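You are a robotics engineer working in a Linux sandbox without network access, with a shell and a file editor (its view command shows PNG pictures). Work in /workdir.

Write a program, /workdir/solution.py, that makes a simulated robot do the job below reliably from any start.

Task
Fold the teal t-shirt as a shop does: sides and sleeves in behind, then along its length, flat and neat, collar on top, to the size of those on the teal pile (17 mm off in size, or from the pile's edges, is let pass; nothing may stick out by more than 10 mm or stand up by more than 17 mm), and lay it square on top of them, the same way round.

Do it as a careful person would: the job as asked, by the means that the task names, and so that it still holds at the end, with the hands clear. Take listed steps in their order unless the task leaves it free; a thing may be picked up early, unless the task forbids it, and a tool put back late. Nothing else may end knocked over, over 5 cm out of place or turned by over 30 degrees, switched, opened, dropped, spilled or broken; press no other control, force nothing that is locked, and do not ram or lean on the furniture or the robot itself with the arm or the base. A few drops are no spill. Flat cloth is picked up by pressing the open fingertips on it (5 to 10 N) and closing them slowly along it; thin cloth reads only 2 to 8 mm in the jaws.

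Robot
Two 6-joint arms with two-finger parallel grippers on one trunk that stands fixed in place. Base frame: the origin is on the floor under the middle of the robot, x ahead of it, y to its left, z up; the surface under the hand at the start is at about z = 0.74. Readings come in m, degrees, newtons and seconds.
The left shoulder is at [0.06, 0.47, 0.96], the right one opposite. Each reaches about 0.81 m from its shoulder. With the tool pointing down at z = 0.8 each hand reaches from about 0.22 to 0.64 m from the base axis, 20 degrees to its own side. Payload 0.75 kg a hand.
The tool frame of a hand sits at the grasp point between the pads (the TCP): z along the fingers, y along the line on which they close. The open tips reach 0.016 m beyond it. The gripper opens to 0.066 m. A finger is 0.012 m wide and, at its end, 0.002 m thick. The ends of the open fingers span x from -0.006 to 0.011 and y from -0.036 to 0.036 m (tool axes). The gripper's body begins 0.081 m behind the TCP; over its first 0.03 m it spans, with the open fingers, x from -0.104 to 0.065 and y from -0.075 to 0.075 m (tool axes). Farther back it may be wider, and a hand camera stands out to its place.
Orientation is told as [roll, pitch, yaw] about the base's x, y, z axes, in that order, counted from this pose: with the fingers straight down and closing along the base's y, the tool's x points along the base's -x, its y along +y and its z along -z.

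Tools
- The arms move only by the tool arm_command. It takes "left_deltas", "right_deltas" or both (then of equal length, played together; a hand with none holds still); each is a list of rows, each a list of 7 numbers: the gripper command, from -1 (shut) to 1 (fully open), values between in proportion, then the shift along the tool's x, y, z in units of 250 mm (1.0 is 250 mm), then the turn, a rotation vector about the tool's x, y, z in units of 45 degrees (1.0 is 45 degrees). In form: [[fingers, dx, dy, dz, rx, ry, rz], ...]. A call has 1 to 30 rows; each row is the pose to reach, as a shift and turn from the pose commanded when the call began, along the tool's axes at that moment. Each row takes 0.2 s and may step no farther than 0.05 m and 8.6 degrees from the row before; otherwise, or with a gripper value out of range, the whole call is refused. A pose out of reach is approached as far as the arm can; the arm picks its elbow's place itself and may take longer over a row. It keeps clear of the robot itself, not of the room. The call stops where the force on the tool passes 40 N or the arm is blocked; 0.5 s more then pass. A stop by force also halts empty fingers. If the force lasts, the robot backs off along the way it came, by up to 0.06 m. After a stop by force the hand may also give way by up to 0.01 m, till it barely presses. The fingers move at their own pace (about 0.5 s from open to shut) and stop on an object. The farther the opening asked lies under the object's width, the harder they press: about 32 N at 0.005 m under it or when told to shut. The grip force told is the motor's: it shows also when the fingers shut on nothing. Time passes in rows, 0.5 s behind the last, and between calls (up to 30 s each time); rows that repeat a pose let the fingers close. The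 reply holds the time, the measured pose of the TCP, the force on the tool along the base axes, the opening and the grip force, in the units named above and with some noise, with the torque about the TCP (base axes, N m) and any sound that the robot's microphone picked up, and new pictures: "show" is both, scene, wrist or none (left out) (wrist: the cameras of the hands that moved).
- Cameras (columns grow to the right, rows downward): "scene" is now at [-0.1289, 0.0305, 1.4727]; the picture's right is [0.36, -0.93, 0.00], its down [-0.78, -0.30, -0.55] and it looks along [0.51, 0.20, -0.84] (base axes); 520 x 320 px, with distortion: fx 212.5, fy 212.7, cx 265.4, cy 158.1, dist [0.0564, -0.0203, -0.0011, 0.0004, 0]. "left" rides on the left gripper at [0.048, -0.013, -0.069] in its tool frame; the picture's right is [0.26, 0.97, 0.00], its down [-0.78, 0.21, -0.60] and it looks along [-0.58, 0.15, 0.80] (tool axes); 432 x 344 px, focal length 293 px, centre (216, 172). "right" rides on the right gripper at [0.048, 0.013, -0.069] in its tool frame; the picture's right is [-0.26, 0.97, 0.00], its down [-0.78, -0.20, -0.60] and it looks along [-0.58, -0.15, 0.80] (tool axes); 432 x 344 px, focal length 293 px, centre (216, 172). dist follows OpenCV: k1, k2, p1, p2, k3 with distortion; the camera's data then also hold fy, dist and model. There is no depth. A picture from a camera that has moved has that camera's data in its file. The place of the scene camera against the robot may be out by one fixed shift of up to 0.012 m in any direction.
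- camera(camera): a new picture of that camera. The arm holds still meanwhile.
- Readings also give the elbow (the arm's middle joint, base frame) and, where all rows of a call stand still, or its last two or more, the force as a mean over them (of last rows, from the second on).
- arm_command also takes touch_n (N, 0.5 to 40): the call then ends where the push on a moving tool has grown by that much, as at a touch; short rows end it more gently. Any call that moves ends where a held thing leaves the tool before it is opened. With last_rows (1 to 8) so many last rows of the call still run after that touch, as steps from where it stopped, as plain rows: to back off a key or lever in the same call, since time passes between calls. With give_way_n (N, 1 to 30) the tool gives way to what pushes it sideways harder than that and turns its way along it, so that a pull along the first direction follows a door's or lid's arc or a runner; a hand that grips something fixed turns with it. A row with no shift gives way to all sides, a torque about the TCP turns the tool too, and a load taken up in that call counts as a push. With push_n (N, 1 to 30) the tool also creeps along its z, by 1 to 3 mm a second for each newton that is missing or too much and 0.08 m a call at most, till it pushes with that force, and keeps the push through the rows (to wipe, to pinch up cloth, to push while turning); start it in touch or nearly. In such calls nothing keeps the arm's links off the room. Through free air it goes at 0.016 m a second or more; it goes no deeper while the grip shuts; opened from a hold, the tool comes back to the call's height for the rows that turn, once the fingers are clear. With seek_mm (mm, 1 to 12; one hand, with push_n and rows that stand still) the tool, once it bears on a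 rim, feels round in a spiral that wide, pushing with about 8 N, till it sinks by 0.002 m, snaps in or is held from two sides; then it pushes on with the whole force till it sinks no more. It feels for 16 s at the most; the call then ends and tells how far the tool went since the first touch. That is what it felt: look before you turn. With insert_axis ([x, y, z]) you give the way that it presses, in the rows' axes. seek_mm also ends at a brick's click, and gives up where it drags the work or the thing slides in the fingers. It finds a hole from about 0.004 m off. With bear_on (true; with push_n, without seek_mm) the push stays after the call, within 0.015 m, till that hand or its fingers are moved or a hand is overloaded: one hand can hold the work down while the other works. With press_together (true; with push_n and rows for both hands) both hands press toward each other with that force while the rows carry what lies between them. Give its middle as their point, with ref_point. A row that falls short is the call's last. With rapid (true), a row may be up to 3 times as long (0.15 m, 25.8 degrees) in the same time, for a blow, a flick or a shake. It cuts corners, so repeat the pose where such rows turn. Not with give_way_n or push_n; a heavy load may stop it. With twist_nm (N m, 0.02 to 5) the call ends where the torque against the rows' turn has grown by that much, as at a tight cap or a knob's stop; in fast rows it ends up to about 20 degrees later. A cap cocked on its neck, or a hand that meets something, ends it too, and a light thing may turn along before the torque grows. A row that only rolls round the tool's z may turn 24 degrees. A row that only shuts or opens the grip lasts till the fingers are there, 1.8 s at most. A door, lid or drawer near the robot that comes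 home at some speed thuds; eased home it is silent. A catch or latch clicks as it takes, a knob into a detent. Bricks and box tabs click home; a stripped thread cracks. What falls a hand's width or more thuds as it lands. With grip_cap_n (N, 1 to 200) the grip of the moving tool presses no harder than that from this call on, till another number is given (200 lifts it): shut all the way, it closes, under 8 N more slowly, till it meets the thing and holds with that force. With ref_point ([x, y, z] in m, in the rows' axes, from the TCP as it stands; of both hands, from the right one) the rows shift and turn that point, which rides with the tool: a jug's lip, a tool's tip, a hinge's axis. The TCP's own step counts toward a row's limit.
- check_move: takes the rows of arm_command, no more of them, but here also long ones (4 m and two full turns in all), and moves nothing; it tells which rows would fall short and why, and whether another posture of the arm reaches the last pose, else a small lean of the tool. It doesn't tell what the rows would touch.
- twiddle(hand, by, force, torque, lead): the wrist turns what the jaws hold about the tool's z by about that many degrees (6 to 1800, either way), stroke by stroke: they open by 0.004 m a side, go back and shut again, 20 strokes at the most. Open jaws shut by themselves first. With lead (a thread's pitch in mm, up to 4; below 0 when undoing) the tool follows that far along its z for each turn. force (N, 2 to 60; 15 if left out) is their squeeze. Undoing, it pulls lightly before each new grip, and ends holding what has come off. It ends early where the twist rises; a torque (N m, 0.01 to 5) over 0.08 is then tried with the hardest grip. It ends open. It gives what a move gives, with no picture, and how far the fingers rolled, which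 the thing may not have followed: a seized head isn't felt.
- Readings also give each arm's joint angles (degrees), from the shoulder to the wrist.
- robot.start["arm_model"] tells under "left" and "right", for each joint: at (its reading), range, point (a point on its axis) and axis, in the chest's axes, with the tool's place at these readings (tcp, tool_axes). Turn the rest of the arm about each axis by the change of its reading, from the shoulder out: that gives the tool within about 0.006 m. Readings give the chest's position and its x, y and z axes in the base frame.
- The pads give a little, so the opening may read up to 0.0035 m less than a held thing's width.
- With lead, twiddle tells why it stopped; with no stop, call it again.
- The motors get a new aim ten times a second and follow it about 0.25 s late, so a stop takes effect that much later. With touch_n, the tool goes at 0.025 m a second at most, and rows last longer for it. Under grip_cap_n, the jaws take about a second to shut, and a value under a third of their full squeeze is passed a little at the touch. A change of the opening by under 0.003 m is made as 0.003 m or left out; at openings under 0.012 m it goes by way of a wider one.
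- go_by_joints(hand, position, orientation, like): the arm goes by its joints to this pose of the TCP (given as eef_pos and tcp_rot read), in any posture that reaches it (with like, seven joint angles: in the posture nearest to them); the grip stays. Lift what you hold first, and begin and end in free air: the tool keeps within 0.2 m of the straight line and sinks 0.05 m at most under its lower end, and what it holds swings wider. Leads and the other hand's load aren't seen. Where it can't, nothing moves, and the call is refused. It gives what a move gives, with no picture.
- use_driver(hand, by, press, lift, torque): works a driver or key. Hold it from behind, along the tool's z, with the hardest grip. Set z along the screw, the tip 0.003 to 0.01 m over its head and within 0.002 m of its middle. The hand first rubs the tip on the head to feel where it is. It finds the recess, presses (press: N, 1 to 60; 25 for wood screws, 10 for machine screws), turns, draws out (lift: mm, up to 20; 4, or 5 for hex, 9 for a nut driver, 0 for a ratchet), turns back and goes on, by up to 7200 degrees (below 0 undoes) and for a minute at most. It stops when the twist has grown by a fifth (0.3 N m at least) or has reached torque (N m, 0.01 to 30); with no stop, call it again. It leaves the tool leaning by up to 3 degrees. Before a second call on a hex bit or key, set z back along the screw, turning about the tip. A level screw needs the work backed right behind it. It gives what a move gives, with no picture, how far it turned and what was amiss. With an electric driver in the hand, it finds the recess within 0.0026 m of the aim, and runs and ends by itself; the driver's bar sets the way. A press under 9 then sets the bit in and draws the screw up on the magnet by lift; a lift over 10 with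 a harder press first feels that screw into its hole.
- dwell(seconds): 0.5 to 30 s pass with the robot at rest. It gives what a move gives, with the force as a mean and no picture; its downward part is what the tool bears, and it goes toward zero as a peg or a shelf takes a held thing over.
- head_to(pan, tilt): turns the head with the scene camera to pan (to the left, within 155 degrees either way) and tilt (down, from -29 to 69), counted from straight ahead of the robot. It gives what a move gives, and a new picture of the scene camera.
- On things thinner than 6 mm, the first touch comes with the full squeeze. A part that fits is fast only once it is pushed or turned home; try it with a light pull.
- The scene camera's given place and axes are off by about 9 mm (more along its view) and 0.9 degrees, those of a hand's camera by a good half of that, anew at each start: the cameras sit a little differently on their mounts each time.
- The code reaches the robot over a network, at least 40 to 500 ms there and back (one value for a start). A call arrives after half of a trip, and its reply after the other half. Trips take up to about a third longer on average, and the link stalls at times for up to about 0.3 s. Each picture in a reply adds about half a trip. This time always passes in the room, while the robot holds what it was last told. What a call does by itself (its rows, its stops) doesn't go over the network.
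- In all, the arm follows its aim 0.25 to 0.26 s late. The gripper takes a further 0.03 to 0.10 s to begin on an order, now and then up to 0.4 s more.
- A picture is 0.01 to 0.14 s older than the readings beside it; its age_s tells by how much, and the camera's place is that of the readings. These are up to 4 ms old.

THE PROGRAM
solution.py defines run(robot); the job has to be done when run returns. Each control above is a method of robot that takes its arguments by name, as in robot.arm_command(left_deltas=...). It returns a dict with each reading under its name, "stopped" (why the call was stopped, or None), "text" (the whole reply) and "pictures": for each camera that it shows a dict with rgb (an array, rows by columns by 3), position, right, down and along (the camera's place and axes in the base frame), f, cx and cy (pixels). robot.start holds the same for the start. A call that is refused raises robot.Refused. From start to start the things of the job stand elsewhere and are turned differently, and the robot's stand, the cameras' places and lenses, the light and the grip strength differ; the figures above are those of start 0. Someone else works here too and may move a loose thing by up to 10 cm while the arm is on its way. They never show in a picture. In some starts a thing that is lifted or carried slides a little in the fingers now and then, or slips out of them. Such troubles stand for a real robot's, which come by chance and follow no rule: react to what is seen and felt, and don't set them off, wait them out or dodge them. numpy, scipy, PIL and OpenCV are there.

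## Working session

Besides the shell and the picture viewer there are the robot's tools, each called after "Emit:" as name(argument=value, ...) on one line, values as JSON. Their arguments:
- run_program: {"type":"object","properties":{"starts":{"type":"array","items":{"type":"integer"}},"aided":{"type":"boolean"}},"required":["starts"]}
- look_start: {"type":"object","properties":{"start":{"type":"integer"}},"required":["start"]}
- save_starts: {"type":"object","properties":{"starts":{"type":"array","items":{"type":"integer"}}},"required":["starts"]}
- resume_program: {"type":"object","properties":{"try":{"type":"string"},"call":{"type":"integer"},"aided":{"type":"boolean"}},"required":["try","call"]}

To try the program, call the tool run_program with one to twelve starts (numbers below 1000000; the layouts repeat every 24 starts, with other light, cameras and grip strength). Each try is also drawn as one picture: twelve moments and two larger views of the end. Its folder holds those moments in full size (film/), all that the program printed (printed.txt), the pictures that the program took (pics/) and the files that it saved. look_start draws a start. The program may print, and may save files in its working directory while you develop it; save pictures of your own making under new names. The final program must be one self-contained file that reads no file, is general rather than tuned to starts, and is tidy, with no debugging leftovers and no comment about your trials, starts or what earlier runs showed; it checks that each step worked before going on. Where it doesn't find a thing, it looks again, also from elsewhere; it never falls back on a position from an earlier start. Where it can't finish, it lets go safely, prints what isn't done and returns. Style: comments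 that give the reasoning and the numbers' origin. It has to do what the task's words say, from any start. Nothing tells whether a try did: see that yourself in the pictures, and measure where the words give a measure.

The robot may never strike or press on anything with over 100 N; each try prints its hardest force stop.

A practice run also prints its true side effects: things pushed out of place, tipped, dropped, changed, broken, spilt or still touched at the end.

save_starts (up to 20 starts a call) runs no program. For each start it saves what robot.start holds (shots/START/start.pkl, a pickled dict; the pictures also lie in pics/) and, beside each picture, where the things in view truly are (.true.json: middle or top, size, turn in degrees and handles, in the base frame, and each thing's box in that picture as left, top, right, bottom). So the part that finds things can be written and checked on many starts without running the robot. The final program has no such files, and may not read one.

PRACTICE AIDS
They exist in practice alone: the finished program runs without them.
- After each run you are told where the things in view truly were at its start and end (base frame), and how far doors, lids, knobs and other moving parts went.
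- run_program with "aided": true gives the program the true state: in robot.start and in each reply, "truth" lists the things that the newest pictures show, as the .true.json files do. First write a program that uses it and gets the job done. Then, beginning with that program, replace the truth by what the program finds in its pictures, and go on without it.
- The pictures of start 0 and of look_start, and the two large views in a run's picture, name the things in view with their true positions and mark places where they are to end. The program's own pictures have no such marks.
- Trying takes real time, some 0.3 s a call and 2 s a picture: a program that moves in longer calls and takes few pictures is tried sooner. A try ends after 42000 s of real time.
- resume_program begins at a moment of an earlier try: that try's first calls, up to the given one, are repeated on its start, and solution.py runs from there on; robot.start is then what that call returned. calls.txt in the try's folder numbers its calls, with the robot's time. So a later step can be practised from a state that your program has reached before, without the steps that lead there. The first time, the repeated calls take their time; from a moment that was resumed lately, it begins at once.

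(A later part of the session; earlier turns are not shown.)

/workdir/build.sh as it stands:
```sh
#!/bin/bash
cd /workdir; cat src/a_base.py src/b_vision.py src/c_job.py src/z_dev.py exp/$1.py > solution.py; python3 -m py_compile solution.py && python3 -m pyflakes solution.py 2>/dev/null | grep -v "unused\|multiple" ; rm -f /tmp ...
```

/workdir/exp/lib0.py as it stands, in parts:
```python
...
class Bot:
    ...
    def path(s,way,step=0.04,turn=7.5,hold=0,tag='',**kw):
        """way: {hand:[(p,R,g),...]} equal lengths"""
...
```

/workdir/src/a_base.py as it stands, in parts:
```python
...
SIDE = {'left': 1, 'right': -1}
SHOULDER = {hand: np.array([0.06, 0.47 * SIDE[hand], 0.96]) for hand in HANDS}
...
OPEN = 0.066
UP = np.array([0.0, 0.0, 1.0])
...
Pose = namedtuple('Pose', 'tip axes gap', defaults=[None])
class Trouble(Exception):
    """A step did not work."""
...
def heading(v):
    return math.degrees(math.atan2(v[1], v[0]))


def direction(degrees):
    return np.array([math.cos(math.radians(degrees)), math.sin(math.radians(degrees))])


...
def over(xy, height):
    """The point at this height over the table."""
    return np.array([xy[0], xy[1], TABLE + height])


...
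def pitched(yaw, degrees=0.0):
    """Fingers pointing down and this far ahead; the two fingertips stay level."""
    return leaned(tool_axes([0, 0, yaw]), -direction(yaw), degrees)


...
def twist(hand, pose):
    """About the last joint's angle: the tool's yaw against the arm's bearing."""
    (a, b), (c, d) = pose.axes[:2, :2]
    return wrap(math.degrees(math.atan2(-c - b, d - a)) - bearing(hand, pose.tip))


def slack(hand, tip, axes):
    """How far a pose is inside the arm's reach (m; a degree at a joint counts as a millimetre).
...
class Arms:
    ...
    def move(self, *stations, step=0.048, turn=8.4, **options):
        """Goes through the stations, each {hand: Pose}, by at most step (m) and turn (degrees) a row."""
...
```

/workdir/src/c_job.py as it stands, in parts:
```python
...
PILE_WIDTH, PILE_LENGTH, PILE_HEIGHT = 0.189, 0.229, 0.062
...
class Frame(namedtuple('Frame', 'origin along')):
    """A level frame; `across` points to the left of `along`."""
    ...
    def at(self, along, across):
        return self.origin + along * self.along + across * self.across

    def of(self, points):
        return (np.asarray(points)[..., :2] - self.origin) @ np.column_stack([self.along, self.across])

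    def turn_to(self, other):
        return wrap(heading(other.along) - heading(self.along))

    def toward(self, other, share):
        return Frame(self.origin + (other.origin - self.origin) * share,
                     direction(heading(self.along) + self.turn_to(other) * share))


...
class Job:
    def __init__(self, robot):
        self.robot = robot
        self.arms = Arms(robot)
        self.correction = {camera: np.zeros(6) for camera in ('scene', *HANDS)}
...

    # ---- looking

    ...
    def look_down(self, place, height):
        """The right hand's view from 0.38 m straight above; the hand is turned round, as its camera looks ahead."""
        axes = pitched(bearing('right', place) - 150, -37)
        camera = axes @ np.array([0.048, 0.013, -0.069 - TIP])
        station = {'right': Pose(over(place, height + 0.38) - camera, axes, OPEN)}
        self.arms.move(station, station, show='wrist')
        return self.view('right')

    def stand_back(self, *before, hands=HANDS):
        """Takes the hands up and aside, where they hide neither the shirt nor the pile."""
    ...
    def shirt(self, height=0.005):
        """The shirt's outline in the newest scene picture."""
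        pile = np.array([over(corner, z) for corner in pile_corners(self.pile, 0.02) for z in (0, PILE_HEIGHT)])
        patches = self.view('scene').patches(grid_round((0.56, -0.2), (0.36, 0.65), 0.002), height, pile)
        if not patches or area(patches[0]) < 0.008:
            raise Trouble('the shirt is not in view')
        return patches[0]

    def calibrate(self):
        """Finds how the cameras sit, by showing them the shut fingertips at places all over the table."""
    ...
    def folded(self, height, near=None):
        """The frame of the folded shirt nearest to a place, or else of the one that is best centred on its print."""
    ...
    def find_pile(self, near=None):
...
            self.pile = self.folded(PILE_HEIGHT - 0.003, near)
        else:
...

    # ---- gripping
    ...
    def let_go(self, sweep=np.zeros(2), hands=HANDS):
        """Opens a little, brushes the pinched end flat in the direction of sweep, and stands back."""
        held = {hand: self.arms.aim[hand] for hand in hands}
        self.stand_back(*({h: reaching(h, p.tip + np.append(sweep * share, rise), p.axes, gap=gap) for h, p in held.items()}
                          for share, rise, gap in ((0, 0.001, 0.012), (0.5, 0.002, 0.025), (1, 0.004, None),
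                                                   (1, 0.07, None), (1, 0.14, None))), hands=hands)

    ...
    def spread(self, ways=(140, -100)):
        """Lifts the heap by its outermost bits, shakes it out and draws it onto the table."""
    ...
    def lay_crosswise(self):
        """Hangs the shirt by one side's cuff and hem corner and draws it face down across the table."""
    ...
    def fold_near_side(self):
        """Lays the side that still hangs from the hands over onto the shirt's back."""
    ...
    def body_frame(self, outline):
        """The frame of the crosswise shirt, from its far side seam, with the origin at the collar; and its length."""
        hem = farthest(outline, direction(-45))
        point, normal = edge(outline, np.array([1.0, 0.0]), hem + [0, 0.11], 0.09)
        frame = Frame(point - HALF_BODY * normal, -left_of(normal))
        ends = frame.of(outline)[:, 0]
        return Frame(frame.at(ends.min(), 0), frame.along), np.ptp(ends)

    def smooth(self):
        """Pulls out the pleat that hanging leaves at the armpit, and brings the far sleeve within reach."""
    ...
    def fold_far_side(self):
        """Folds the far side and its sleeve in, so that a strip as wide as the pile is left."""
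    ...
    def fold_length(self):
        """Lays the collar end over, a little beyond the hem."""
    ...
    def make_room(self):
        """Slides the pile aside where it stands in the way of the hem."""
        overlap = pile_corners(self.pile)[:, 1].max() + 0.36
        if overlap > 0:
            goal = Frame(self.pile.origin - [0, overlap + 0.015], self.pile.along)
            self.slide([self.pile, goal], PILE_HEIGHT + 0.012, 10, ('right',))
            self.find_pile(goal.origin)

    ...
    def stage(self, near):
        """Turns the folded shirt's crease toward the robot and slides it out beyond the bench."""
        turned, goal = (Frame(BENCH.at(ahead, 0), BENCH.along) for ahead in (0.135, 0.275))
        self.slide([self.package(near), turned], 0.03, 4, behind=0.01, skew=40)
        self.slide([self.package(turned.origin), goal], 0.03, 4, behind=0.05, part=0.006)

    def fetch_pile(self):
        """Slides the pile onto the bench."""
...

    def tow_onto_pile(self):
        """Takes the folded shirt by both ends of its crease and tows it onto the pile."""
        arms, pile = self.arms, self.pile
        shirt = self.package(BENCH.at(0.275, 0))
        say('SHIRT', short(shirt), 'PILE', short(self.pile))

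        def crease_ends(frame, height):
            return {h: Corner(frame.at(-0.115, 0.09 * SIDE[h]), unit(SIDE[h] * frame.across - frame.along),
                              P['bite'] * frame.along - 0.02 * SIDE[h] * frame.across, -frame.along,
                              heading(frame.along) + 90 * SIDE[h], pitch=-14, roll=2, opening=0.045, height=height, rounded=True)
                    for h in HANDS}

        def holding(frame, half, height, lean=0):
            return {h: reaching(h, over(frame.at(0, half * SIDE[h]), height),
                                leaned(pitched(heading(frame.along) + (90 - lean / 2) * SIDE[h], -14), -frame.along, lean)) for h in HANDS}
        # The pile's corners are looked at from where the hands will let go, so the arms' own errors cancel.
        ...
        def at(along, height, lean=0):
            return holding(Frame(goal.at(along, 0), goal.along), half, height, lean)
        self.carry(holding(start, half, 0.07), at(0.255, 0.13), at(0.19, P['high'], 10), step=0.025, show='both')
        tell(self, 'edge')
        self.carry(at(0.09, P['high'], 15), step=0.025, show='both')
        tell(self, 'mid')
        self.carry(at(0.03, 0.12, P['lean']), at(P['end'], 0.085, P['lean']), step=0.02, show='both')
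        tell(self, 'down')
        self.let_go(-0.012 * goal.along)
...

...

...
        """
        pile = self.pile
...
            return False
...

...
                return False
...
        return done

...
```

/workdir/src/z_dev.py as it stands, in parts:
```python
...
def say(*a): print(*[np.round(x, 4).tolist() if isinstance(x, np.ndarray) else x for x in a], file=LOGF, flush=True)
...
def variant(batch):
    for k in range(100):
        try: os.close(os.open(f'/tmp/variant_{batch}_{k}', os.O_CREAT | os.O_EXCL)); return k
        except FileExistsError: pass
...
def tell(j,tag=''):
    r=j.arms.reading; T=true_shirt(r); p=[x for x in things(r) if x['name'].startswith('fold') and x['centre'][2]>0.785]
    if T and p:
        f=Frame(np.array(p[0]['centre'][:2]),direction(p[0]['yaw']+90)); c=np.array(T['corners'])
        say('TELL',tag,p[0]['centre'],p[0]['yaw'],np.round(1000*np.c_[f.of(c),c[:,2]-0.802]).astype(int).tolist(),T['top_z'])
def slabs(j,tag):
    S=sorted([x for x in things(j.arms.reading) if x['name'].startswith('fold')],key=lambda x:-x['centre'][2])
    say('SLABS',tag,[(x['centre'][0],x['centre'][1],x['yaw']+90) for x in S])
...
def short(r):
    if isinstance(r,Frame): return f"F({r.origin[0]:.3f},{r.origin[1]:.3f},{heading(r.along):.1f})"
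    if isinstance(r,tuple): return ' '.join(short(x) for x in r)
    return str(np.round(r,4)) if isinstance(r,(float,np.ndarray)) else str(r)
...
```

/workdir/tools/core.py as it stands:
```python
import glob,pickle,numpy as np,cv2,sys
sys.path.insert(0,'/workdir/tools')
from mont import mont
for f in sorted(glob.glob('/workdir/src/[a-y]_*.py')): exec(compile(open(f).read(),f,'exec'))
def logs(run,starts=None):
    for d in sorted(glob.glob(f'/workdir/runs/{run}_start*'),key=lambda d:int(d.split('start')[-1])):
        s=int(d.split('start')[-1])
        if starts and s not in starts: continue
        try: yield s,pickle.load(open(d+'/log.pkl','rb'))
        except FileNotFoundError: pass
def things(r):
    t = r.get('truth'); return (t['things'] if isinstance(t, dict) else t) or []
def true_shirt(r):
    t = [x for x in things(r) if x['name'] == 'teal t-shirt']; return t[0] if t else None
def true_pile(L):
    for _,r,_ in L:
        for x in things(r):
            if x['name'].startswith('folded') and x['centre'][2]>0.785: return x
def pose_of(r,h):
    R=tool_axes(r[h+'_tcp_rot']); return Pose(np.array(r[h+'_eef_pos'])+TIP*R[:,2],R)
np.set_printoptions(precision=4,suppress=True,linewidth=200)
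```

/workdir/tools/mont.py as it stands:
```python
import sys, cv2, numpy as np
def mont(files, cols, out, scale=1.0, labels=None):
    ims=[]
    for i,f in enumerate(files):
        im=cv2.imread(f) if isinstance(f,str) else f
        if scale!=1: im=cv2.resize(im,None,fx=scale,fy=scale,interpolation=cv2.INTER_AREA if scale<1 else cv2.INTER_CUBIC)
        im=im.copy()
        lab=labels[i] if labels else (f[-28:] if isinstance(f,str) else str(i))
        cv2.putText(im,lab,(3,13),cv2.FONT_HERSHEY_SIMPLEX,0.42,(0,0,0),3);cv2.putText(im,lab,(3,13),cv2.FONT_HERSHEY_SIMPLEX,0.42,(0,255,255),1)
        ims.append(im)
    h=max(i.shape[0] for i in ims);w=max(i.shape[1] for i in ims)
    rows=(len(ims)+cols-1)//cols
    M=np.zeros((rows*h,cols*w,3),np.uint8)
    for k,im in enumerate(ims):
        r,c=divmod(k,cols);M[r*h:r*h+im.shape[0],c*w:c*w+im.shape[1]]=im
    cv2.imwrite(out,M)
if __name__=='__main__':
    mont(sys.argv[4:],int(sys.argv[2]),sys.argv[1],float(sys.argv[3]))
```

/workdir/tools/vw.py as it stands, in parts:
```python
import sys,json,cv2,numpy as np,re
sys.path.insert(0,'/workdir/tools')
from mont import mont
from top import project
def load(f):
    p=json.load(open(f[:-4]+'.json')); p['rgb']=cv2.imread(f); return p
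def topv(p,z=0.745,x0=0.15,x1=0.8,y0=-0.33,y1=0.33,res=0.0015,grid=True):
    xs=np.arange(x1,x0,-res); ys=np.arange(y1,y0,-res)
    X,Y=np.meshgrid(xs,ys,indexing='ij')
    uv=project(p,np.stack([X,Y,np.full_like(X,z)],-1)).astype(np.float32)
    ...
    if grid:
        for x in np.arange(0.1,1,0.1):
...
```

View /workdir/v/a.png

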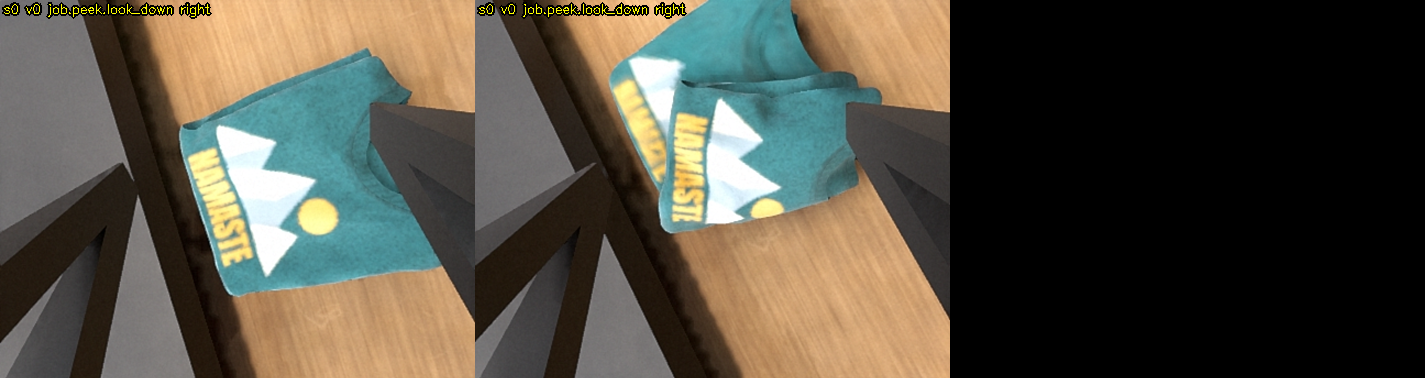

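```bash
cd /workdir; python - <<'E'
s=open('src/c_job.py').read()
a=s.index('    def shove'); b=s.index('    def tow_onto_pile')
s=s[:a]+s[b:]
s=s.rstrip('\n')+'''

    def shove(self, hand, goal):
        """Pushes the pile's lowest shirt toward goal with both open fingertips; False if no side can be reached.

        Pressing on top would slide the folded shirt off; pushed from below, it rides along.
        """
        pile = self.pile
        way = goal.origin - pile.origin
        side = max((-90, 0, 90), key=lambda side: way @ direction(heading(pile.toward(goal, 0.5).along) + side))
        depth, breadth = (PILE_WIDTH / 2, PILE_LENGTH / 2) if side else (PILE_LENGTH / 2, PILE_WIDTH / 2)
        ahead = way @ direction(heading(pile.toward(goal, 0.5).along) + side)
        if ahead < 0.008:
            return False
        # It follows the fingers up to 25 degrees askew and round a bend of 0.13 m radius.
        stroke = min(ahead, 0.25)
        turn = np.clip(pile.turn_to(goal) * stroke / ahead, *np.degrees([-stroke / 0.13, stroke / 0.13]))
        push = Frame(pile.origin, direction(heading(pile.along) + side + turn / 2))
        skew = np.clip(push.of(goal.origin)[1] / ahead, -0.47, 0.47)
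        end = Frame(push.at(stroke, skew * stroke), direction(heading(pile.along) + turn))
        # The line of the push has to pass the middle by the bend's curvature times (0.1 m) squared.
        offset = np.clip(-depth * skew - 0.01 * math.radians(turn) / stroke, 0.045 - breadth, breadth - 0.045)

        def station(share, clear=0.0, height=0.012):
            frame = pile.toward(end, share)
            yaw = heading(frame.along) + side
            return {hand: Pose(over(Frame(frame.origin, direction(yaw)).at(-depth - clear, offset), height), pitched(yaw, 24), OPEN)}
        for pose in (station(0, 0.04, 0.15)[hand], station(0, 0.04)[hand], station(1)[hand]):
            if (slack(hand, pose.tip, pose.axes) < 0 or abs(twist(hand, pose)) > 165
                    or np.linalg.norm((pose.tip - SHOULDER[hand])[:2]) < 0.22):
                say('NO WAY', side, pose.tip, slack(hand, pose.tip, pose.axes), twist(hand, pose))
                return False
        done = (self.arms.move(station(0, 0.04, 0.15), station(0, 0.04, 0.02))
                and self.arms.move(*map(station, (0, 0.25, 0.5, 0.75, 1, 1)), step=0.02, turn=5))
        last = self.arms.aim[hand]
        back = np.append(-0.03 * direction(heading(end.along) + side), 0.005)
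        self.stand_back(*({hand: last._replace(tip=last.tip + back + rise * UP)} for rise in (0, 0.15)), hands=(hand,))
        self.find_pile(end.origin)
        say('SHOVE', side, short(end), short(self.pile))
        return done

    def return_pile(self):
        """Pushes the pile back to its place; the left hand brings it to where the right one gets behind it."""
        if self.pile.origin[1] > -0.1:
            self.shove('left', Frame(self.pile.origin * [1, 0] + [0, -0.195], self.pile.along))
        for _ in range(6):
            if np.linalg.norm(self.home.origin - self.pile.origin) < 0.012 or not self.shove('right', self.home):
                break
        if np.linalg.norm(self.home.origin - self.pile.origin) > 0.04 or abs(self.pile.turn_to(self.home)) > 25:
            raise Trouble('the pile is not back in its place')
'''
s=s.replace("""        self.pile = self.folded(PILE_HEIGHT - 0.003, near)
""","""        if self.laid is None:
            self.pile = self.folded(PILE_HEIGHT - 0.003, near)
        else:
            top = self.folded(PILE_HEIGHT + 0.018, near)
            self.pile = Frame(top.at(*self.laid.origin), direction(heading(top.along) + heading(self.laid.along)))
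""")
s=s.replace("""        self.pile = None

""","""        self.pile = self.home = None
        self.laid = None        # once the shirt lies on the pile: the pile's frame within that of the shirt's print

""",1)
s=s.replace("""        self.let_go(-0.012 * goal.along)
""","""        self.let_go(-0.012 * goal.along)
        top = self.folded(PILE_HEIGHT + 0.018, pile.origin)
        self.laid = Frame(top.of(pile.origin), direction(top.turn_to(pile)))
""")
s=s.replace("pitch=-18, roll=2, opening=0.045","pitch=-14, roll=2, opening=0.045").replace("(90 - lean / 2) * SIDE[h], -18)","(90 - lean / 2) * SIDE[h], -14)")
open('src/c_job.py','w').write(s)
E
cat > exp/g2.py <<'E'
P=dict(span=0.315,span2=0.315,cuff=0.006,pull=0.025,psi=-80,fold=0.0895,hemfold=0.072,flean=30,back=0.09,beyond=0.033,bite=0.008,high=0.16,lean=15,end=0.006)
def peek(j,tag,place=None):
    j.look_down(j.pile.origin if place is None else place,0.03); slabs(j,tag); tell(j,tag); j.stand_back()
def job(robot):
    k=variant('g2')
    if k%2: P.update(span=0.29,span2=0.305)
    say('variant',k,P)
    j=Job(robot); robot.job=j
    j.calibrate(); j.find_pile(); j.home=j.pile; j.make_room()
    pickle.dump((j.correction,tuple(j.pile)),open('state.pkl','wb'))
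    j.spread(); j.lay_crosswise(); j.fold_near_side(); j.smooth()
    if j.body_frame(j.shirt())[1]<0.43: j.smooth()
    j.fold_far_side(); f=j.fold_length(); j.stage(f.origin); j.fetch_pile()
    j.tow_onto_pile(); peek(j,'laid'); j.return_pile(); peek(j,'end')
E
./build.sh g2; python -c "import solution"; grep -h "pinch!" -B4 runs/028_start0/log.txt | grep "^\[" | cut -c1-90 | head -20
```

```text
[11] job.spread.pinch both t=27.9 real=77  
[12] job.spread.pinch! both t=36.2 real=315  
[19] job.lay_crosswise.pinch both t=57.9 real=580  
[20] job.lay_crosswise.pinch! both t=62.3 real=685  
[32] job.fold_far_side.pinch both t=104.7 real=1326  
[33] job.fold_far_side.pinch! both t=109.3 real=1462  
[41] job.fold_length.pinch both t=138.7 real=1878  ["right hand out of reach, approached a
[42] job.fold_length.pinch! both t=142.6 real=1991  
```

Emit:
run_program(starts=[0,1,2,4,6,7,8,9,10,12,13,11], aided=true)

```text
start 0: the program ran to its end; ended at 134 s after 37 calls; force stops 0; side effects: tee pile was pushed out of place; souvenir tee is still touched; picture: runs/043_start0/film.png
truly, at the start (base frame, m): teal t-shirt middle [0.423, 0.073, 0.768], its own corners (two of the hem, then the upper outer ends) [[0.37, 0.112, 0.742], [0.367, 0.02, 0.742], [0.386, -0.016, 0.741], [0.41, 0.166, 0.741]], the middle of its top edge [0.51, 0.02, 0.742], 21% lying open; folded teal t-shirt middle [0.45, -0.392, 0.792], turned -94.0 degrees
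truly, at the end (base frame, m): teal t-shirt middle [0.378, -0.059, 0.748], its own corners (two of the hem, then the upper outer ends) [[0.423, -0.28, 0.762], [0.376, -0.277, 0.755], [0.397, 0.053, 0.758], [0.33, 0.035, 0.767]], the middle of its top edge [0.356, 0.135, 0.742], 51% lying open; folded teal t-shirt middle [0.45, -0.462, 0.792], turned -94.0 degrees; folded teal t-shirt middle [0.459, -0.467, 0.75], turned -96.0 degrees; folded teal t-shirt middle [0.453, -0.471, 0.771], turned -93.0 degrees
TROUBLE a move was cut short

start 1: the program ran to its end; ended at 132 s after 44 calls; force stops 0; side effects: souvenir tee is still touched; picture: runs/043_start1/film.png
truly, at the start (base frame, m): teal t-shirt middle [0.398, 0.022, 0.768], its own corners (two of the hem, then the upper outer ends) [[0.335, 0.039, 0.742], [0.365, -0.048, 0.742], [0.395, -0.075, 0.741], [0.353, 0.104, 0.741]], the middle of its top edge [0.498, 0.003, 0.742], 21% lying open
truly, at the end (base frame, m): teal t-shirt middle [0.357, -0.067, 0.749], its own corners (two of the hem, then the upper outer ends) [[0.402, -0.286, 0.769], [0.364, -0.287, 0.766], [0.374, 0.024, 0.757], [0.306, 0.025, 0.767]], the middle of its top edge [0.334, 0.128, 0.742], 49% lying open; folded teal t-shirt middle [0.501, -0.489, 0.792], turned -91.0 degrees; folded teal t-shirt middle [0.51, -0.492, 0.75], turned -93.0 degrees; folded teal t-shirt middle [0.506, -0.496, 0.771], turned -90.0 degrees
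TROUBLE a move was cut short

start 2: the program ran to its end; ended at 110 s after 39 calls; force stops 0; side effects: souvenir tee is still touched; picture: runs/043_start2/film.png
truly, at the start (base frame, m): teal t-shirt middle [0.386, -0.03, 0.768], its own corners (two of the hem, then the upper outer ends) [[0.321, -0.022, 0.742], [0.363, -0.104, 0.742], [0.397, -0.125, 0.741], [0.329, 0.045, 0.741]], the middle of its top edge [0.487, -0.034, 0.742], 20% lying open; folded teal t-shirt middle [0.357, -0.592, 0.792], turned -117.0 degrees; folded teal t-shirt middle [0.356, -0.596, 0.771], turned -116.0 degrees; folded teal t-shirt middle [0.363, -0.593, 0.75], turned -119.0 degrees
truly, at the end (base frame, m): teal t-shirt middle [0.363, -0.072, 0.748], its own corners (two of the hem, then the upper outer ends) [[0.421, -0.282, 0.766], [0.371, -0.285, 0.762], [0.367, 0.031, 0.745], [0.331, 0.013, 0.755]], the middle of its top edge [0.319, 0.118, 0.742], 52% lying open; folded teal t-shirt middle [0.357, -0.592, 0.792], turned -117.0 degrees; folded teal t-shirt middle [0.363, -0.593, 0.75], turned -119.0 degrees; folded teal t-shirt middle [0.356, -0.596, 0.771], turned -116.0 degrees
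TROUBLE a move was cut short

start 4: the program ran to its end; ended at 109 s after 34 calls; force stops 0; side effects: souvenir tee is still touched; picture: runs/043_start4/film.png
truly, at the start (base frame, m): teal t-shirt middle [0.535, -0.14, 0.768], its own corners (two of the hem, then the upper outer ends) [[0.474, -0.116, 0.742], [0.494, -0.206, 0.742], [0.521, -0.236, 0.741], [0.499, -0.054, 0.741]], the middle of its top edge [0.632, -0.17, 0.742], 20% lying open; folded teal t-shirt middle [0.541, -0.53, 0.792], turned -78.0 degrees
truly, at the end (base frame, m): teal t-shirt middle [0.371, -0.065, 0.748], its own corners (two of the hem, then the upper outer ends) [[0.465, -0.277, 0.763], [0.386, -0.277, 0.762], [0.396, 0.065, 0.757], [0.338, 0.007, 0.768]], the middle of its top edge [0.333, 0.126, 0.744], 50% lying open; folded teal t-shirt middle [0.541, -0.53, 0.792], turned -78.0 degrees; folded teal t-shirt middle [0.551, -0.524, 0.75], turned -79.0 degrees; folded teal t-shirt middle [0.547, -0.531, 0.771], turned -77.0 degrees
TROUBLE a move was cut short

start 6: the program ran to its end; ended at 136 s after 37 calls; force stops 0; side effects: tee pile was pushed out of place; souvenir tee is still touched; picture: runs/043_start6/film.png
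truly, at the start (base frame, m): teal t-shirt middle [0.457, 0.142, 0.768], its own corners (two of the hem, then the upper outer ends) [[0.392, 0.152, 0.742], [0.431, 0.069, 0.742], [0.465, 0.046, 0.741], [0.403, 0.218, 0.741]], the middle of its top edge [0.558, 0.134, 0.742], 21% lying open; folded teal t-shirt middle [0.473, -0.405, 0.792], turned -57.0 degrees; folded teal t-shirt middle [0.479, -0.413, 0.771], turned -56.0 degrees; folded teal t-shirt middle [0.48, -0.405, 0.75], turned -59.0 degrees
truly, at the end (base frame, m): teal t-shirt middle [0.367, -0.068, 0.748], its own corners (two of the hem, then the upper outer ends) [[0.404, -0.277, 0.766], [0.361, -0.293, 0.758], [0.387, 0.036, 0.747], [0.34, 0.04, 0.773]], the middle of its top edge [0.326, 0.121, 0.742], 52% lying open; folded teal t-shirt middle [0.48, -0.509, 0.75], turned -58.0 degrees; folded teal t-shirt middle [0.473, -0.51, 0.792], turned -57.0 degrees; folded teal t-shirt middle [0.479, -0.517, 0.771], turned -55.0 degrees
TROUBLE a move was cut short

start 7: the program ran to its end; ended at 101 s after 34 calls; force stops 0; side effects: souvenir tee is still touched; picture: runs/043_start7/film.png
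truly, at the start (base frame, m): teal t-shirt middle [0.464, -0.069, 0.768], its own corners (two of the hem, then the upper outer ends) [[0.412, -0.03, 0.742], [0.407, -0.121, 0.742], [0.425, -0.158, 0.741], [0.454, 0.023, 0.741]], the middle of its top edge [0.549, -0.125, 0.742], 20% lying open; folded teal t-shirt middle [0.427, -0.647, 0.792], turned -112.0 degrees; folded teal t-shirt middle [0.426, -0.655, 0.771], turned -110.0 degrees; folded teal t-shirt middle [0.433, -0.649, 0.75], turned -113.0 degrees
truly, at the end (base frame, m): teal t-shirt middle [0.365, -0.076, 0.749], its own corners (two of the hem, then the upper outer ends) [[0.411, -0.293, 0.766], [0.366, -0.294, 0.756], [0.39, 0.038, 0.753], [0.32, 0.014, 0.782]], the middle of its top edge [0.333, 0.117, 0.742], 51% lying open; folded teal t-shirt middle [0.427, -0.647, 0.792], turned -112.0 degrees; folded teal t-shirt middle [0.433, -0.649, 0.75], turned -113.0 degrees; folded teal t-shirt middle [0.426, -0.655, 0.771], turned -110.0 degrees
TROUBLE a move was cut short

start 8: the program ran to its end; ended at 109 s after 34 calls; force stops 0; side effects: souvenir tee is still touched; picture: runs/043_start8/film.png
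truly, at the start (base frame, m): teal t-shirt middle [0.381, -0.036, 0.768], its own corners (two of the hem, then the upper outer ends) [[0.33, 0.005, 0.742], [0.321, -0.086, 0.742], [0.338, -0.123, 0.741], [0.373, 0.057, 0.741]], the middle of its top edge [0.464, -0.095, 0.742], 20% lying open; folded teal t-shirt middle [0.325, -0.515, 0.792], turned -70.0 degrees; folded teal t-shirt middle [0.331, -0.522, 0.771], turned -69.0 degrees; folded teal t-shirt middle [0.335, -0.512, 0.75], turned -72.0 degrees
truly, at the end (base frame, m): teal t-shirt middle [0.366, -0.079, 0.749], its own corners (two of the hem, then the upper outer ends) [[0.392, -0.301, 0.769], [0.357, -0.296, 0.754], [0.359, 0.033, 0.763], [0.316, 0.029, 0.783]], the middle of its top edge [0.351, 0.117, 0.742], 51% lying open; folded teal t-shirt middle [0.335, -0.512, 0.75], turned -72.0 degrees; folded teal t-shirt middle [0.325, -0.515, 0.792], turned -70.0 degrees; folded teal t-shirt middle [0.331, -0.522, 0.771], turned -69.0 degrees
TROUBLE a move was cut short

start 9: the program ran to its end; ended at 100 s after 34 calls; force stops 0; side effects: souvenir tee is still touched; picture: runs/043_start9/film.png
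truly, at the start (base frame, m): teal t-shirt middle [0.358, -0.017, 0.768], its own corners (two of the hem, then the upper outer ends) [[0.307, 0.025, 0.742], [0.298, -0.067, 0.742], [0.315, -0.104, 0.741], [0.351, 0.076, 0.741]], the middle of its top edge [0.441, -0.076, 0.742], 21% lying open
truly, at the end (base frame, m): teal t-shirt middle [0.372, -0.064, 0.748], its own corners (two of the hem, then the upper outer ends) [[0.424, -0.274, 0.766], [0.371, -0.285, 0.762], [0.391, 0.052, 0.754], [0.348, 0.041, 0.765]], the middle of its top edge [0.337, 0.127, 0.742], 51% lying open; folded teal t-shirt middle [0.545, -0.595, 0.792], turned -119.0 degrees; folded teal t-shirt middle [0.542, -0.598, 0.771], turned -118.0 degrees; folded teal t-shirt middle [0.55, -0.596, 0.75], turned -120.0 degrees
TROUBLE a move was cut short

start 10: the program ran to its end; ended at 119 s after 37 calls; force stops 0; side effects: tee pile was pushed out of place; souvenir tee is still touched; picture: runs/043_start10/film.png
truly, at the start (base frame, m): teal t-shirt middle [0.392, 0.057, 0.768], its own corners (two of the hem, then the upper outer ends) [[0.333, 0.086, 0.742], [0.345, -0.005, 0.742], [0.37, -0.037, 0.741], [0.364, 0.146, 0.741]], the middle of its top edge [0.486, 0.018, 0.742], 20% lying open; folded teal t-shirt middle [0.401, -0.423, 0.792], turned -119.0 degrees
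truly, at the end (base frame, m): teal t-shirt middle [0.376, -0.068, 0.748], its own corners (two of the hem, then the upper outer ends) [[0.447, -0.294, 0.767], [0.389, -0.282, 0.757], [0.403, 0.053, 0.751], [0.347, 0.025, 0.766]], the middle of its top edge [0.341, 0.126, 0.742], 50% lying open; folded teal t-shirt middle [0.401, -0.509, 0.792], turned -119.0 degrees; folded teal t-shirt middle [0.406, -0.509, 0.75], turned -121.0 degrees; folded teal t-shirt middle [0.399, -0.512, 0.771], turned -118.0 degrees
TROUBLE a move was cut short

start 12: the program ran to its end; ended at 128 s after 37 calls; force stops 0; side effects: souvenir tee is still touched; picture: runs/043_start12/film.png
truly, at the start (base frame, m): teal t-shirt middle [0.519, 0.007, 0.768], its own corners (two of the hem, then the upper outer ends) [[0.463, 0.041, 0.742], [0.469, -0.051, 0.742], [0.491, -0.085, 0.741], [0.497, 0.098, 0.741]], the middle of its top edge [0.611, -0.037, 0.742], 20% lying open; folded teal t-shirt middle [0.481, -0.469, 0.792], turned -102.0 degrees; folded teal t-shirt middle [0.483, -0.483, 0.771], turned -101.0 degrees; folded teal t-shirt middle [0.489, -0.476, 0.75], turned -103.0 degrees
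truly, at the end (base frame, m): teal t-shirt middle [0.366, -0.061, 0.748], its own corners (two of the hem, then the upper outer ends) [[0.381, -0.275, 0.774], [0.355, -0.281, 0.749], [0.392, 0.062, 0.752], [0.331, 0.057, 0.759]], the middle of its top edge [0.333, 0.126, 0.742], 49% lying open; folded teal t-shirt middle [0.48, -0.481, 0.792], turned -102.0 degrees; folded teal t-shirt middle [0.481, -0.494, 0.771], turned -101.0 degrees; folded teal t-shirt middle [0.488, -0.487, 0.75], turned -103.0 degrees
TROUBLE a move was cut short

start 13: the program ran to its end; ended at 151 s after 47 calls; force stops 0; side effects: souvenir tee is still touched; picture: runs/043_start13/film.png
truly, at the start (base frame, m): teal t-shirt middle [0.447, 0.078, 0.768], its own corners (two of the hem, then the upper outer ends) [[0.382, 0.09, 0.742], [0.419, 0.006, 0.742], [0.452, -0.018, 0.741], [0.395, 0.156, 0.741]], the middle of its top edge [0.548, 0.068, 0.742], 21% lying open
truly, at the end (base frame, m): teal t-shirt middle [0.369, -0.063, 0.748], its own corners (two of the hem, then the upper outer ends) [[0.422, -0.285, 0.766], [0.367, -0.272, 0.76], [0.38, 0.049, 0.761], [0.311, 0.013, 0.772]], the middle of its top edge [0.354, 0.134, 0.742], 51% lying open; folded teal t-shirt middle [0.415, -0.487, 0.792], turned -117.0 degrees; folded teal t-shirt middle [0.421, -0.487, 0.75], turned -119.0 degrees; folded teal t-shirt middle [0.413, -0.49, 0.771], turned -116.0 degrees
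TROUBLE a move was cut short

start 11: the program ran to its end; ended at 132 s after 42 calls; force stops 0; side effects: tee pile was pushed out of place; souvenir tee is still touched; picture: runs/043_start11/film.png
truly, at the start (base frame, m): teal t-shirt middle [0.446, 0.076, 0.768], its own corners (two of the hem, then the upper outer ends) [[0.381, 0.069, 0.742], [0.44, -0.001, 0.742], [0.478, -0.015, 0.741], [0.375, 0.136, 0.741]], the middle of its top edge [0.546, 0.094, 0.742], 20% lying open; folded teal t-shirt middle [0.354, -0.384, 0.792], turned -82.0 degrees; folded teal t-shirt middle [0.36, -0.385, 0.771], turned -81.0 degrees; folded teal t-shirt middle [0.365, -0.379, 0.75], turned -84.0 degrees
truly, at the end (base frame, m): teal t-shirt middle [0.374, -0.068, 0.748], its own corners (two of the hem, then the upper outer ends) [[0.41, -0.287, 0.772], [0.379, -0.29, 0.757], [0.386, 0.048, 0.747], [0.348, 0.05, 0.764]], the middle of its top edge [0.342, 0.123, 0.742], 51% lying open; folded teal t-shirt middle [0.367, -0.471, 0.75], turned -83.0 degrees; folded teal t-shirt middle [0.356, -0.477, 0.792], turned -82.0 degrees; folded teal t-shirt middle [0.362, -0.478, 0.771], turned -81.0 degrees
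TROUBLE a move was cut short
```

```bash
cd /workdir; for s in 0 7; do grep -v "shirt \[" runs/043_start$s/log.txt | tail -7 | cut -c1-260; done; grep -h "out of reach\|stopped" runs/043_start*/log.txt | cut -c1-200 | sed 's/t=[0-9.]* real=[0-9]*//; s/^\[[0-9]*\]//' | cut -c1-150 | sort | uniq -c | sort -rn | head -20; BOX=0.16,0.76,-0.36,0.34 python tools/pics.py v/a.png 9 0.5 043 'top:fold_near_side.let_go:0,top:smooth.press.stand_back:-1,top:fold_far_side.carry:0'
```

```text
[36] job.fold_far_side.pinch! both t=129.6 real=1332  
     left tip [0.593, 0.053, 0.7446] [-2.1, -27.5, -58.0] err [3, -13, -15] F [-4.9, 3.7, 6.5] gap 0.0031 
     right tip [0.5605, -0.2389, 0.7418] [-2.2, -0.2, -81.3] err [3, -14, -15] F [-0.2, -0.5, 6.8] gap 0.0018 
[37] job.fold_far_side.carry both t=133.6 real=1402  ['right hand out of reach, approached as far as the arm can: row 13 (row 13: joint 6 at its end (1 is at the shoulder); short by 0.01 m and 3.0 degrees)']
     left tip [0.3309, 0.0183, 0.7547] [28.6, 7.7, -93.8] err [-1, 2, -7] F [-0.3, -0.9, 0.3] gap 0.0031 
     right tip [0.4151, -0.2597, 0.7656] [26.7, -0.1, -80.9] err [6, 1, 8] F [0.7, 1.6, -0.6] gap 0.0018 
TROUBLE a move was cut short
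[33] job.fold_far_side.pinch! both t=97.4 real=1139  
     left tip [0.5807, 0.0447, 0.7499] [-2.3, -25.6, -57.4] err [1, -9, -9] F [-5.6, 3.8, 5.6] gap 0.003 
     right tip [0.5549, -0.246, 0.7411] [-2.0, -0.4, -80.8] err [3, -10, -16] F [-0.9, -0.9, 9.7] gap 0.002 
[34] job.fold_far_side.carry both t=100.5 real=1212  ['right hand out of reach, approached as far as the arm can: row 12 (row 12: joint 6 at its end (1 is at the shoulder); short by 0.012 m and 4.0 degrees)']
     left tip [0.3112, -0.0025, 0.7599] [28.8, 7.7, -93.4] err [0, 0, -2] F [-0.4, -0.3, 0.4] gap 0.0028 
     right tip [0.4059, -0.2724, 0.7656] [26.1, -1.0, -79.0] err [7, 1, 8] F [1.1, 0.4, 1.9] gap 0.002 
TROUBLE a move was cut short
      5  job.fold_far_side.carry both   ['right hand out of reach, approached as far as the arm can: row 13 (row 13: joint 6 at its end (1 is at the shoulder)
      4  job.fold_far_side.carry both   ['right hand out of reach, approached as far as the arm can: row 12 (row 12: joint 6 at its end (1 is at the shoulder)
      2  job.lay_crosswise.pinch! left   ['left hand out of reach, approached as far as the arm can: row 5 (row 5: joint 2 at its end (1 is at the shoulder); 
      2  job.fold_far_side.carry both   ['right hand out of reach, approached as far as the arm can: row 14 (row 14: joint 6 at its end (1 is at the shoulder)
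      1  job.lay_crosswise.pinch! both   ['left hand out of reach, approached as far as the arm can: row 7 (row 7: joint 2 at its end (1 is at the shoulder); 
      1  job.fold_far_side.pinch! left   ['left hand out of reach, approached as far as the arm can: row 6 (row 6: joint 2 at its end (1 is at the shoulder); 
      1  job.fold_far_side.carry both   ["right hand out of reach, approached as far as the arm can: row 13 (row 13: the arm can't take that pose from this po
```

View /workdir/v/a.png

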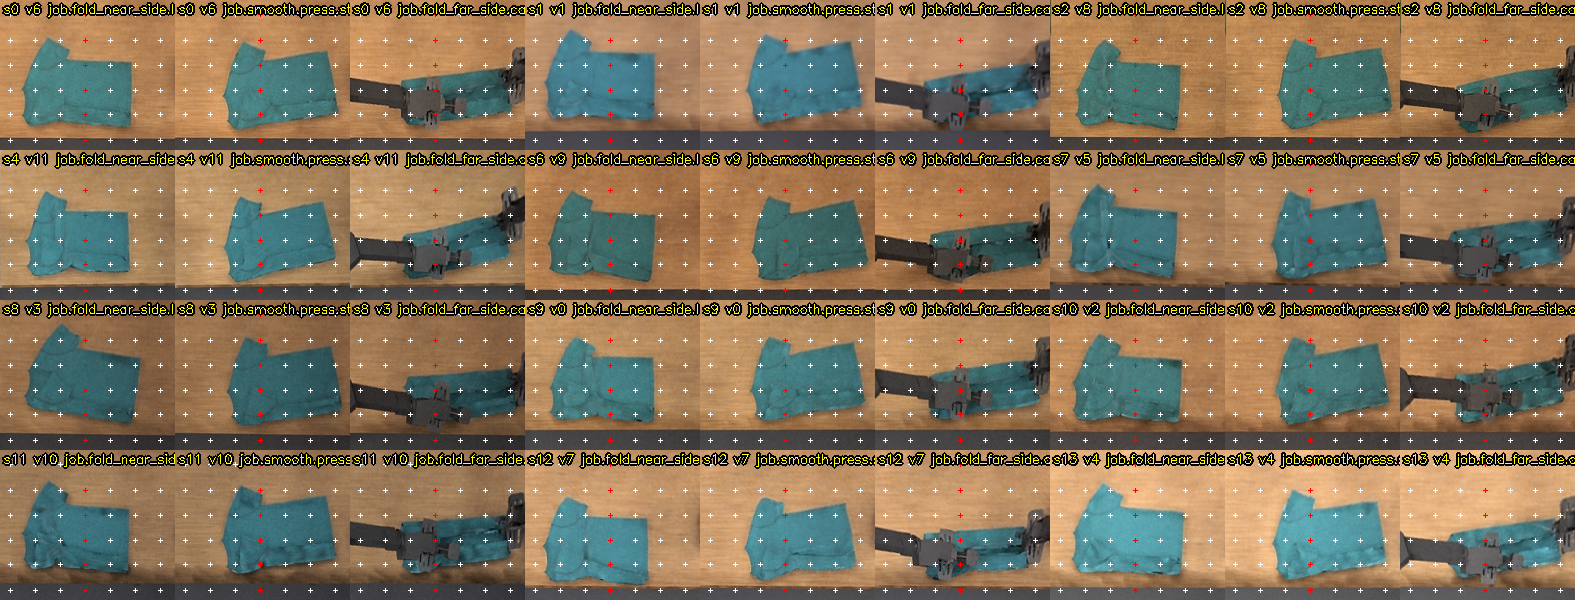

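```bash
cd /workdir; python - <<'E'
import sys; sys.path.insert(0,'tools')
from core import *
S=pickle.load(open('shots/0/start.pkl','rb'))
m=S['arm_model']['right']
for k in ('at','range','point','axis'): print(k,m[k])
print(m['tcp'],m['tool_axes'])
for s,L in logs('043',[0,7,12]):
    for t,r,c in L[-3:]: print(s,t,r['right_joint angles'],r['right_tcp_rot'],r['right_eef_pos'])
    print(L[-1][1]['text'][:300])
E
```

```text
at [60.81, 17.86, 0.0, 66.95, 0.01, 96.39, 60.43]
range [[-175.0, 175.0], [-104.0, 70.0], [0.0, 0.0], [2.0, 178.0], [-175.0, 175.0], [-105.0, 126.0], [-175.0, 175.0]]
point [[0.06, -0.47, -0.0481], [0.06, -0.47, 0.0], [0.06, -0.47, 0.0], [0.1325, -0.3402, 0.2673], [0.2297, -0.1663, 0.2854], [0.2782, -0.0794, 0.2944], [0.2772, -0.0813, 0.1897]]
axis [[0.0, 0.0, 1.0], [-0.873, 0.4877, 0.0], [0.0, 0.0, 0.0], [-0.873, 0.4877, 0.0], [0.4857, 0.8694, 0.0904], [-0.873, 0.4877, 0.0002], [-0.0104, -0.0182, -0.9998]]
[0.2762, -0.083, 0.0947] [[-0.9999, -0.0057, 0.0097], [-0.0059, 0.9998, -0.0182], [-0.0096, -0.0182, -0.9998]]
0 job.fold_far_side.pinch both [24.6, 55.5, 0.0, 56.5, 0.5, 70.8, 105.6] [-2.8, -0.3, -81.3] [0.559, -0.24, 0.7695]
0 job.fold_far_side.pinch! both [24.6, 56.7, 0.0, 56.5, 0.5, 69.0, 105.7] [-2.2, -0.2, -81.3] [0.5611, -0.2388, 0.7578]
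0 job.fold_far_side.carry both [37.0, 22.3, 0.0, 126.4, -59.4, 14.2, 173.8] [26.7, -0.1, -80.9] [0.408, -0.2608, 0.7799]
time_s: 133.6
left_eef_pos: [0.3231, 0.0169, 0.7686]
left_tcp_rot: [28.6, 7.7, -93.8]
left_contact_force: [-0.3, -0.9, 0.3]
left_torque: [-0.01, 0.04, -0.01]
left_finger_gap: 0.0031
left_finger_force: 24.3
left_joint angles: [70.6, 46.6, 0.0, 80.3, -37.0, 54.0, -2.8]
left_elbow: [0.1458, 0.226, 1.12
7 job.fold_far_side.pinch both [24.2, 53.6, 0.0, 60.3, 0.0, 68.6, 104.9] [-2.4, -0.7, -80.7] [0.5544, -0.2475, 0.7689]
7 job.fold_far_side.pinch! both [24.3, 54.7, 0.0, 60.5, 0.2, 66.7, 104.9] [-2.0, -0.4, -80.8] [0.5554, -0.2458, 0.7571]
7 job.fold_far_side.carry both [36.0, 20.7, 0.0, 129.4, -61.8, 13.1, 173.4] [26.1, -1.0, -79.0] [0.3989, -0.2735, 0.78]
time_s: 100.5
left_eef_pos: [0.3034, -0.0039, 0.7738]
left_tcp_rot: [28.8, 7.7, -93.4]
left_contact_force: [-0.4, -0.3, 0.4]
left_torque: [0.02, 0.01, 0.02]
left_finger_gap: 0.0028
left_finger_force: 17.2
left_joint angles: [73.5, 48.4, 0.0, 75.6, -35.5, 58.1, -2.2]
left_elbow: [0.135, 0.217, 1.115]
12 job.fold_far_side.pinch both [24.0, 54.9, 0.0, 58.4, 0.8, 70.0, 109.1] [-3.3, -0.4, -85.4] [0.5557, -0.2463, 0.7662]
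12 job.fold_far_side.pinch! both [24.1, 55.8, 0.0, 58.3, 0.9, 68.1, 109.1] [-2.3, 0.1, -85.5] [0.5595, -0.2441, 0.7573]
12 job.fold_far_side.carry both [41.2, 18.5, 0.0, 130.1, -52.3, 18.1, 174.0] [24.4, -0.4, -84.5] [0.3738, -0.2604, 0.787]
time_s: 127.8
left_eef_pos: [0.3171, 0.032, 0.7741]
left_tcp_rot: [29.1, 7.5, -97.3]
left_contact_force: [0.0, -0.7, 1.6]
left_torque: [-0.01, 0.01, -0.02]
left_finger_gap: 0.0025
left_finger_force: 23.3
left_joint angles: [70.6, 42.5, 0.0, 87.9, -39.8, 49.5, -2.3]
left_elbow: [0.1421, 0.2381, 1.140
```

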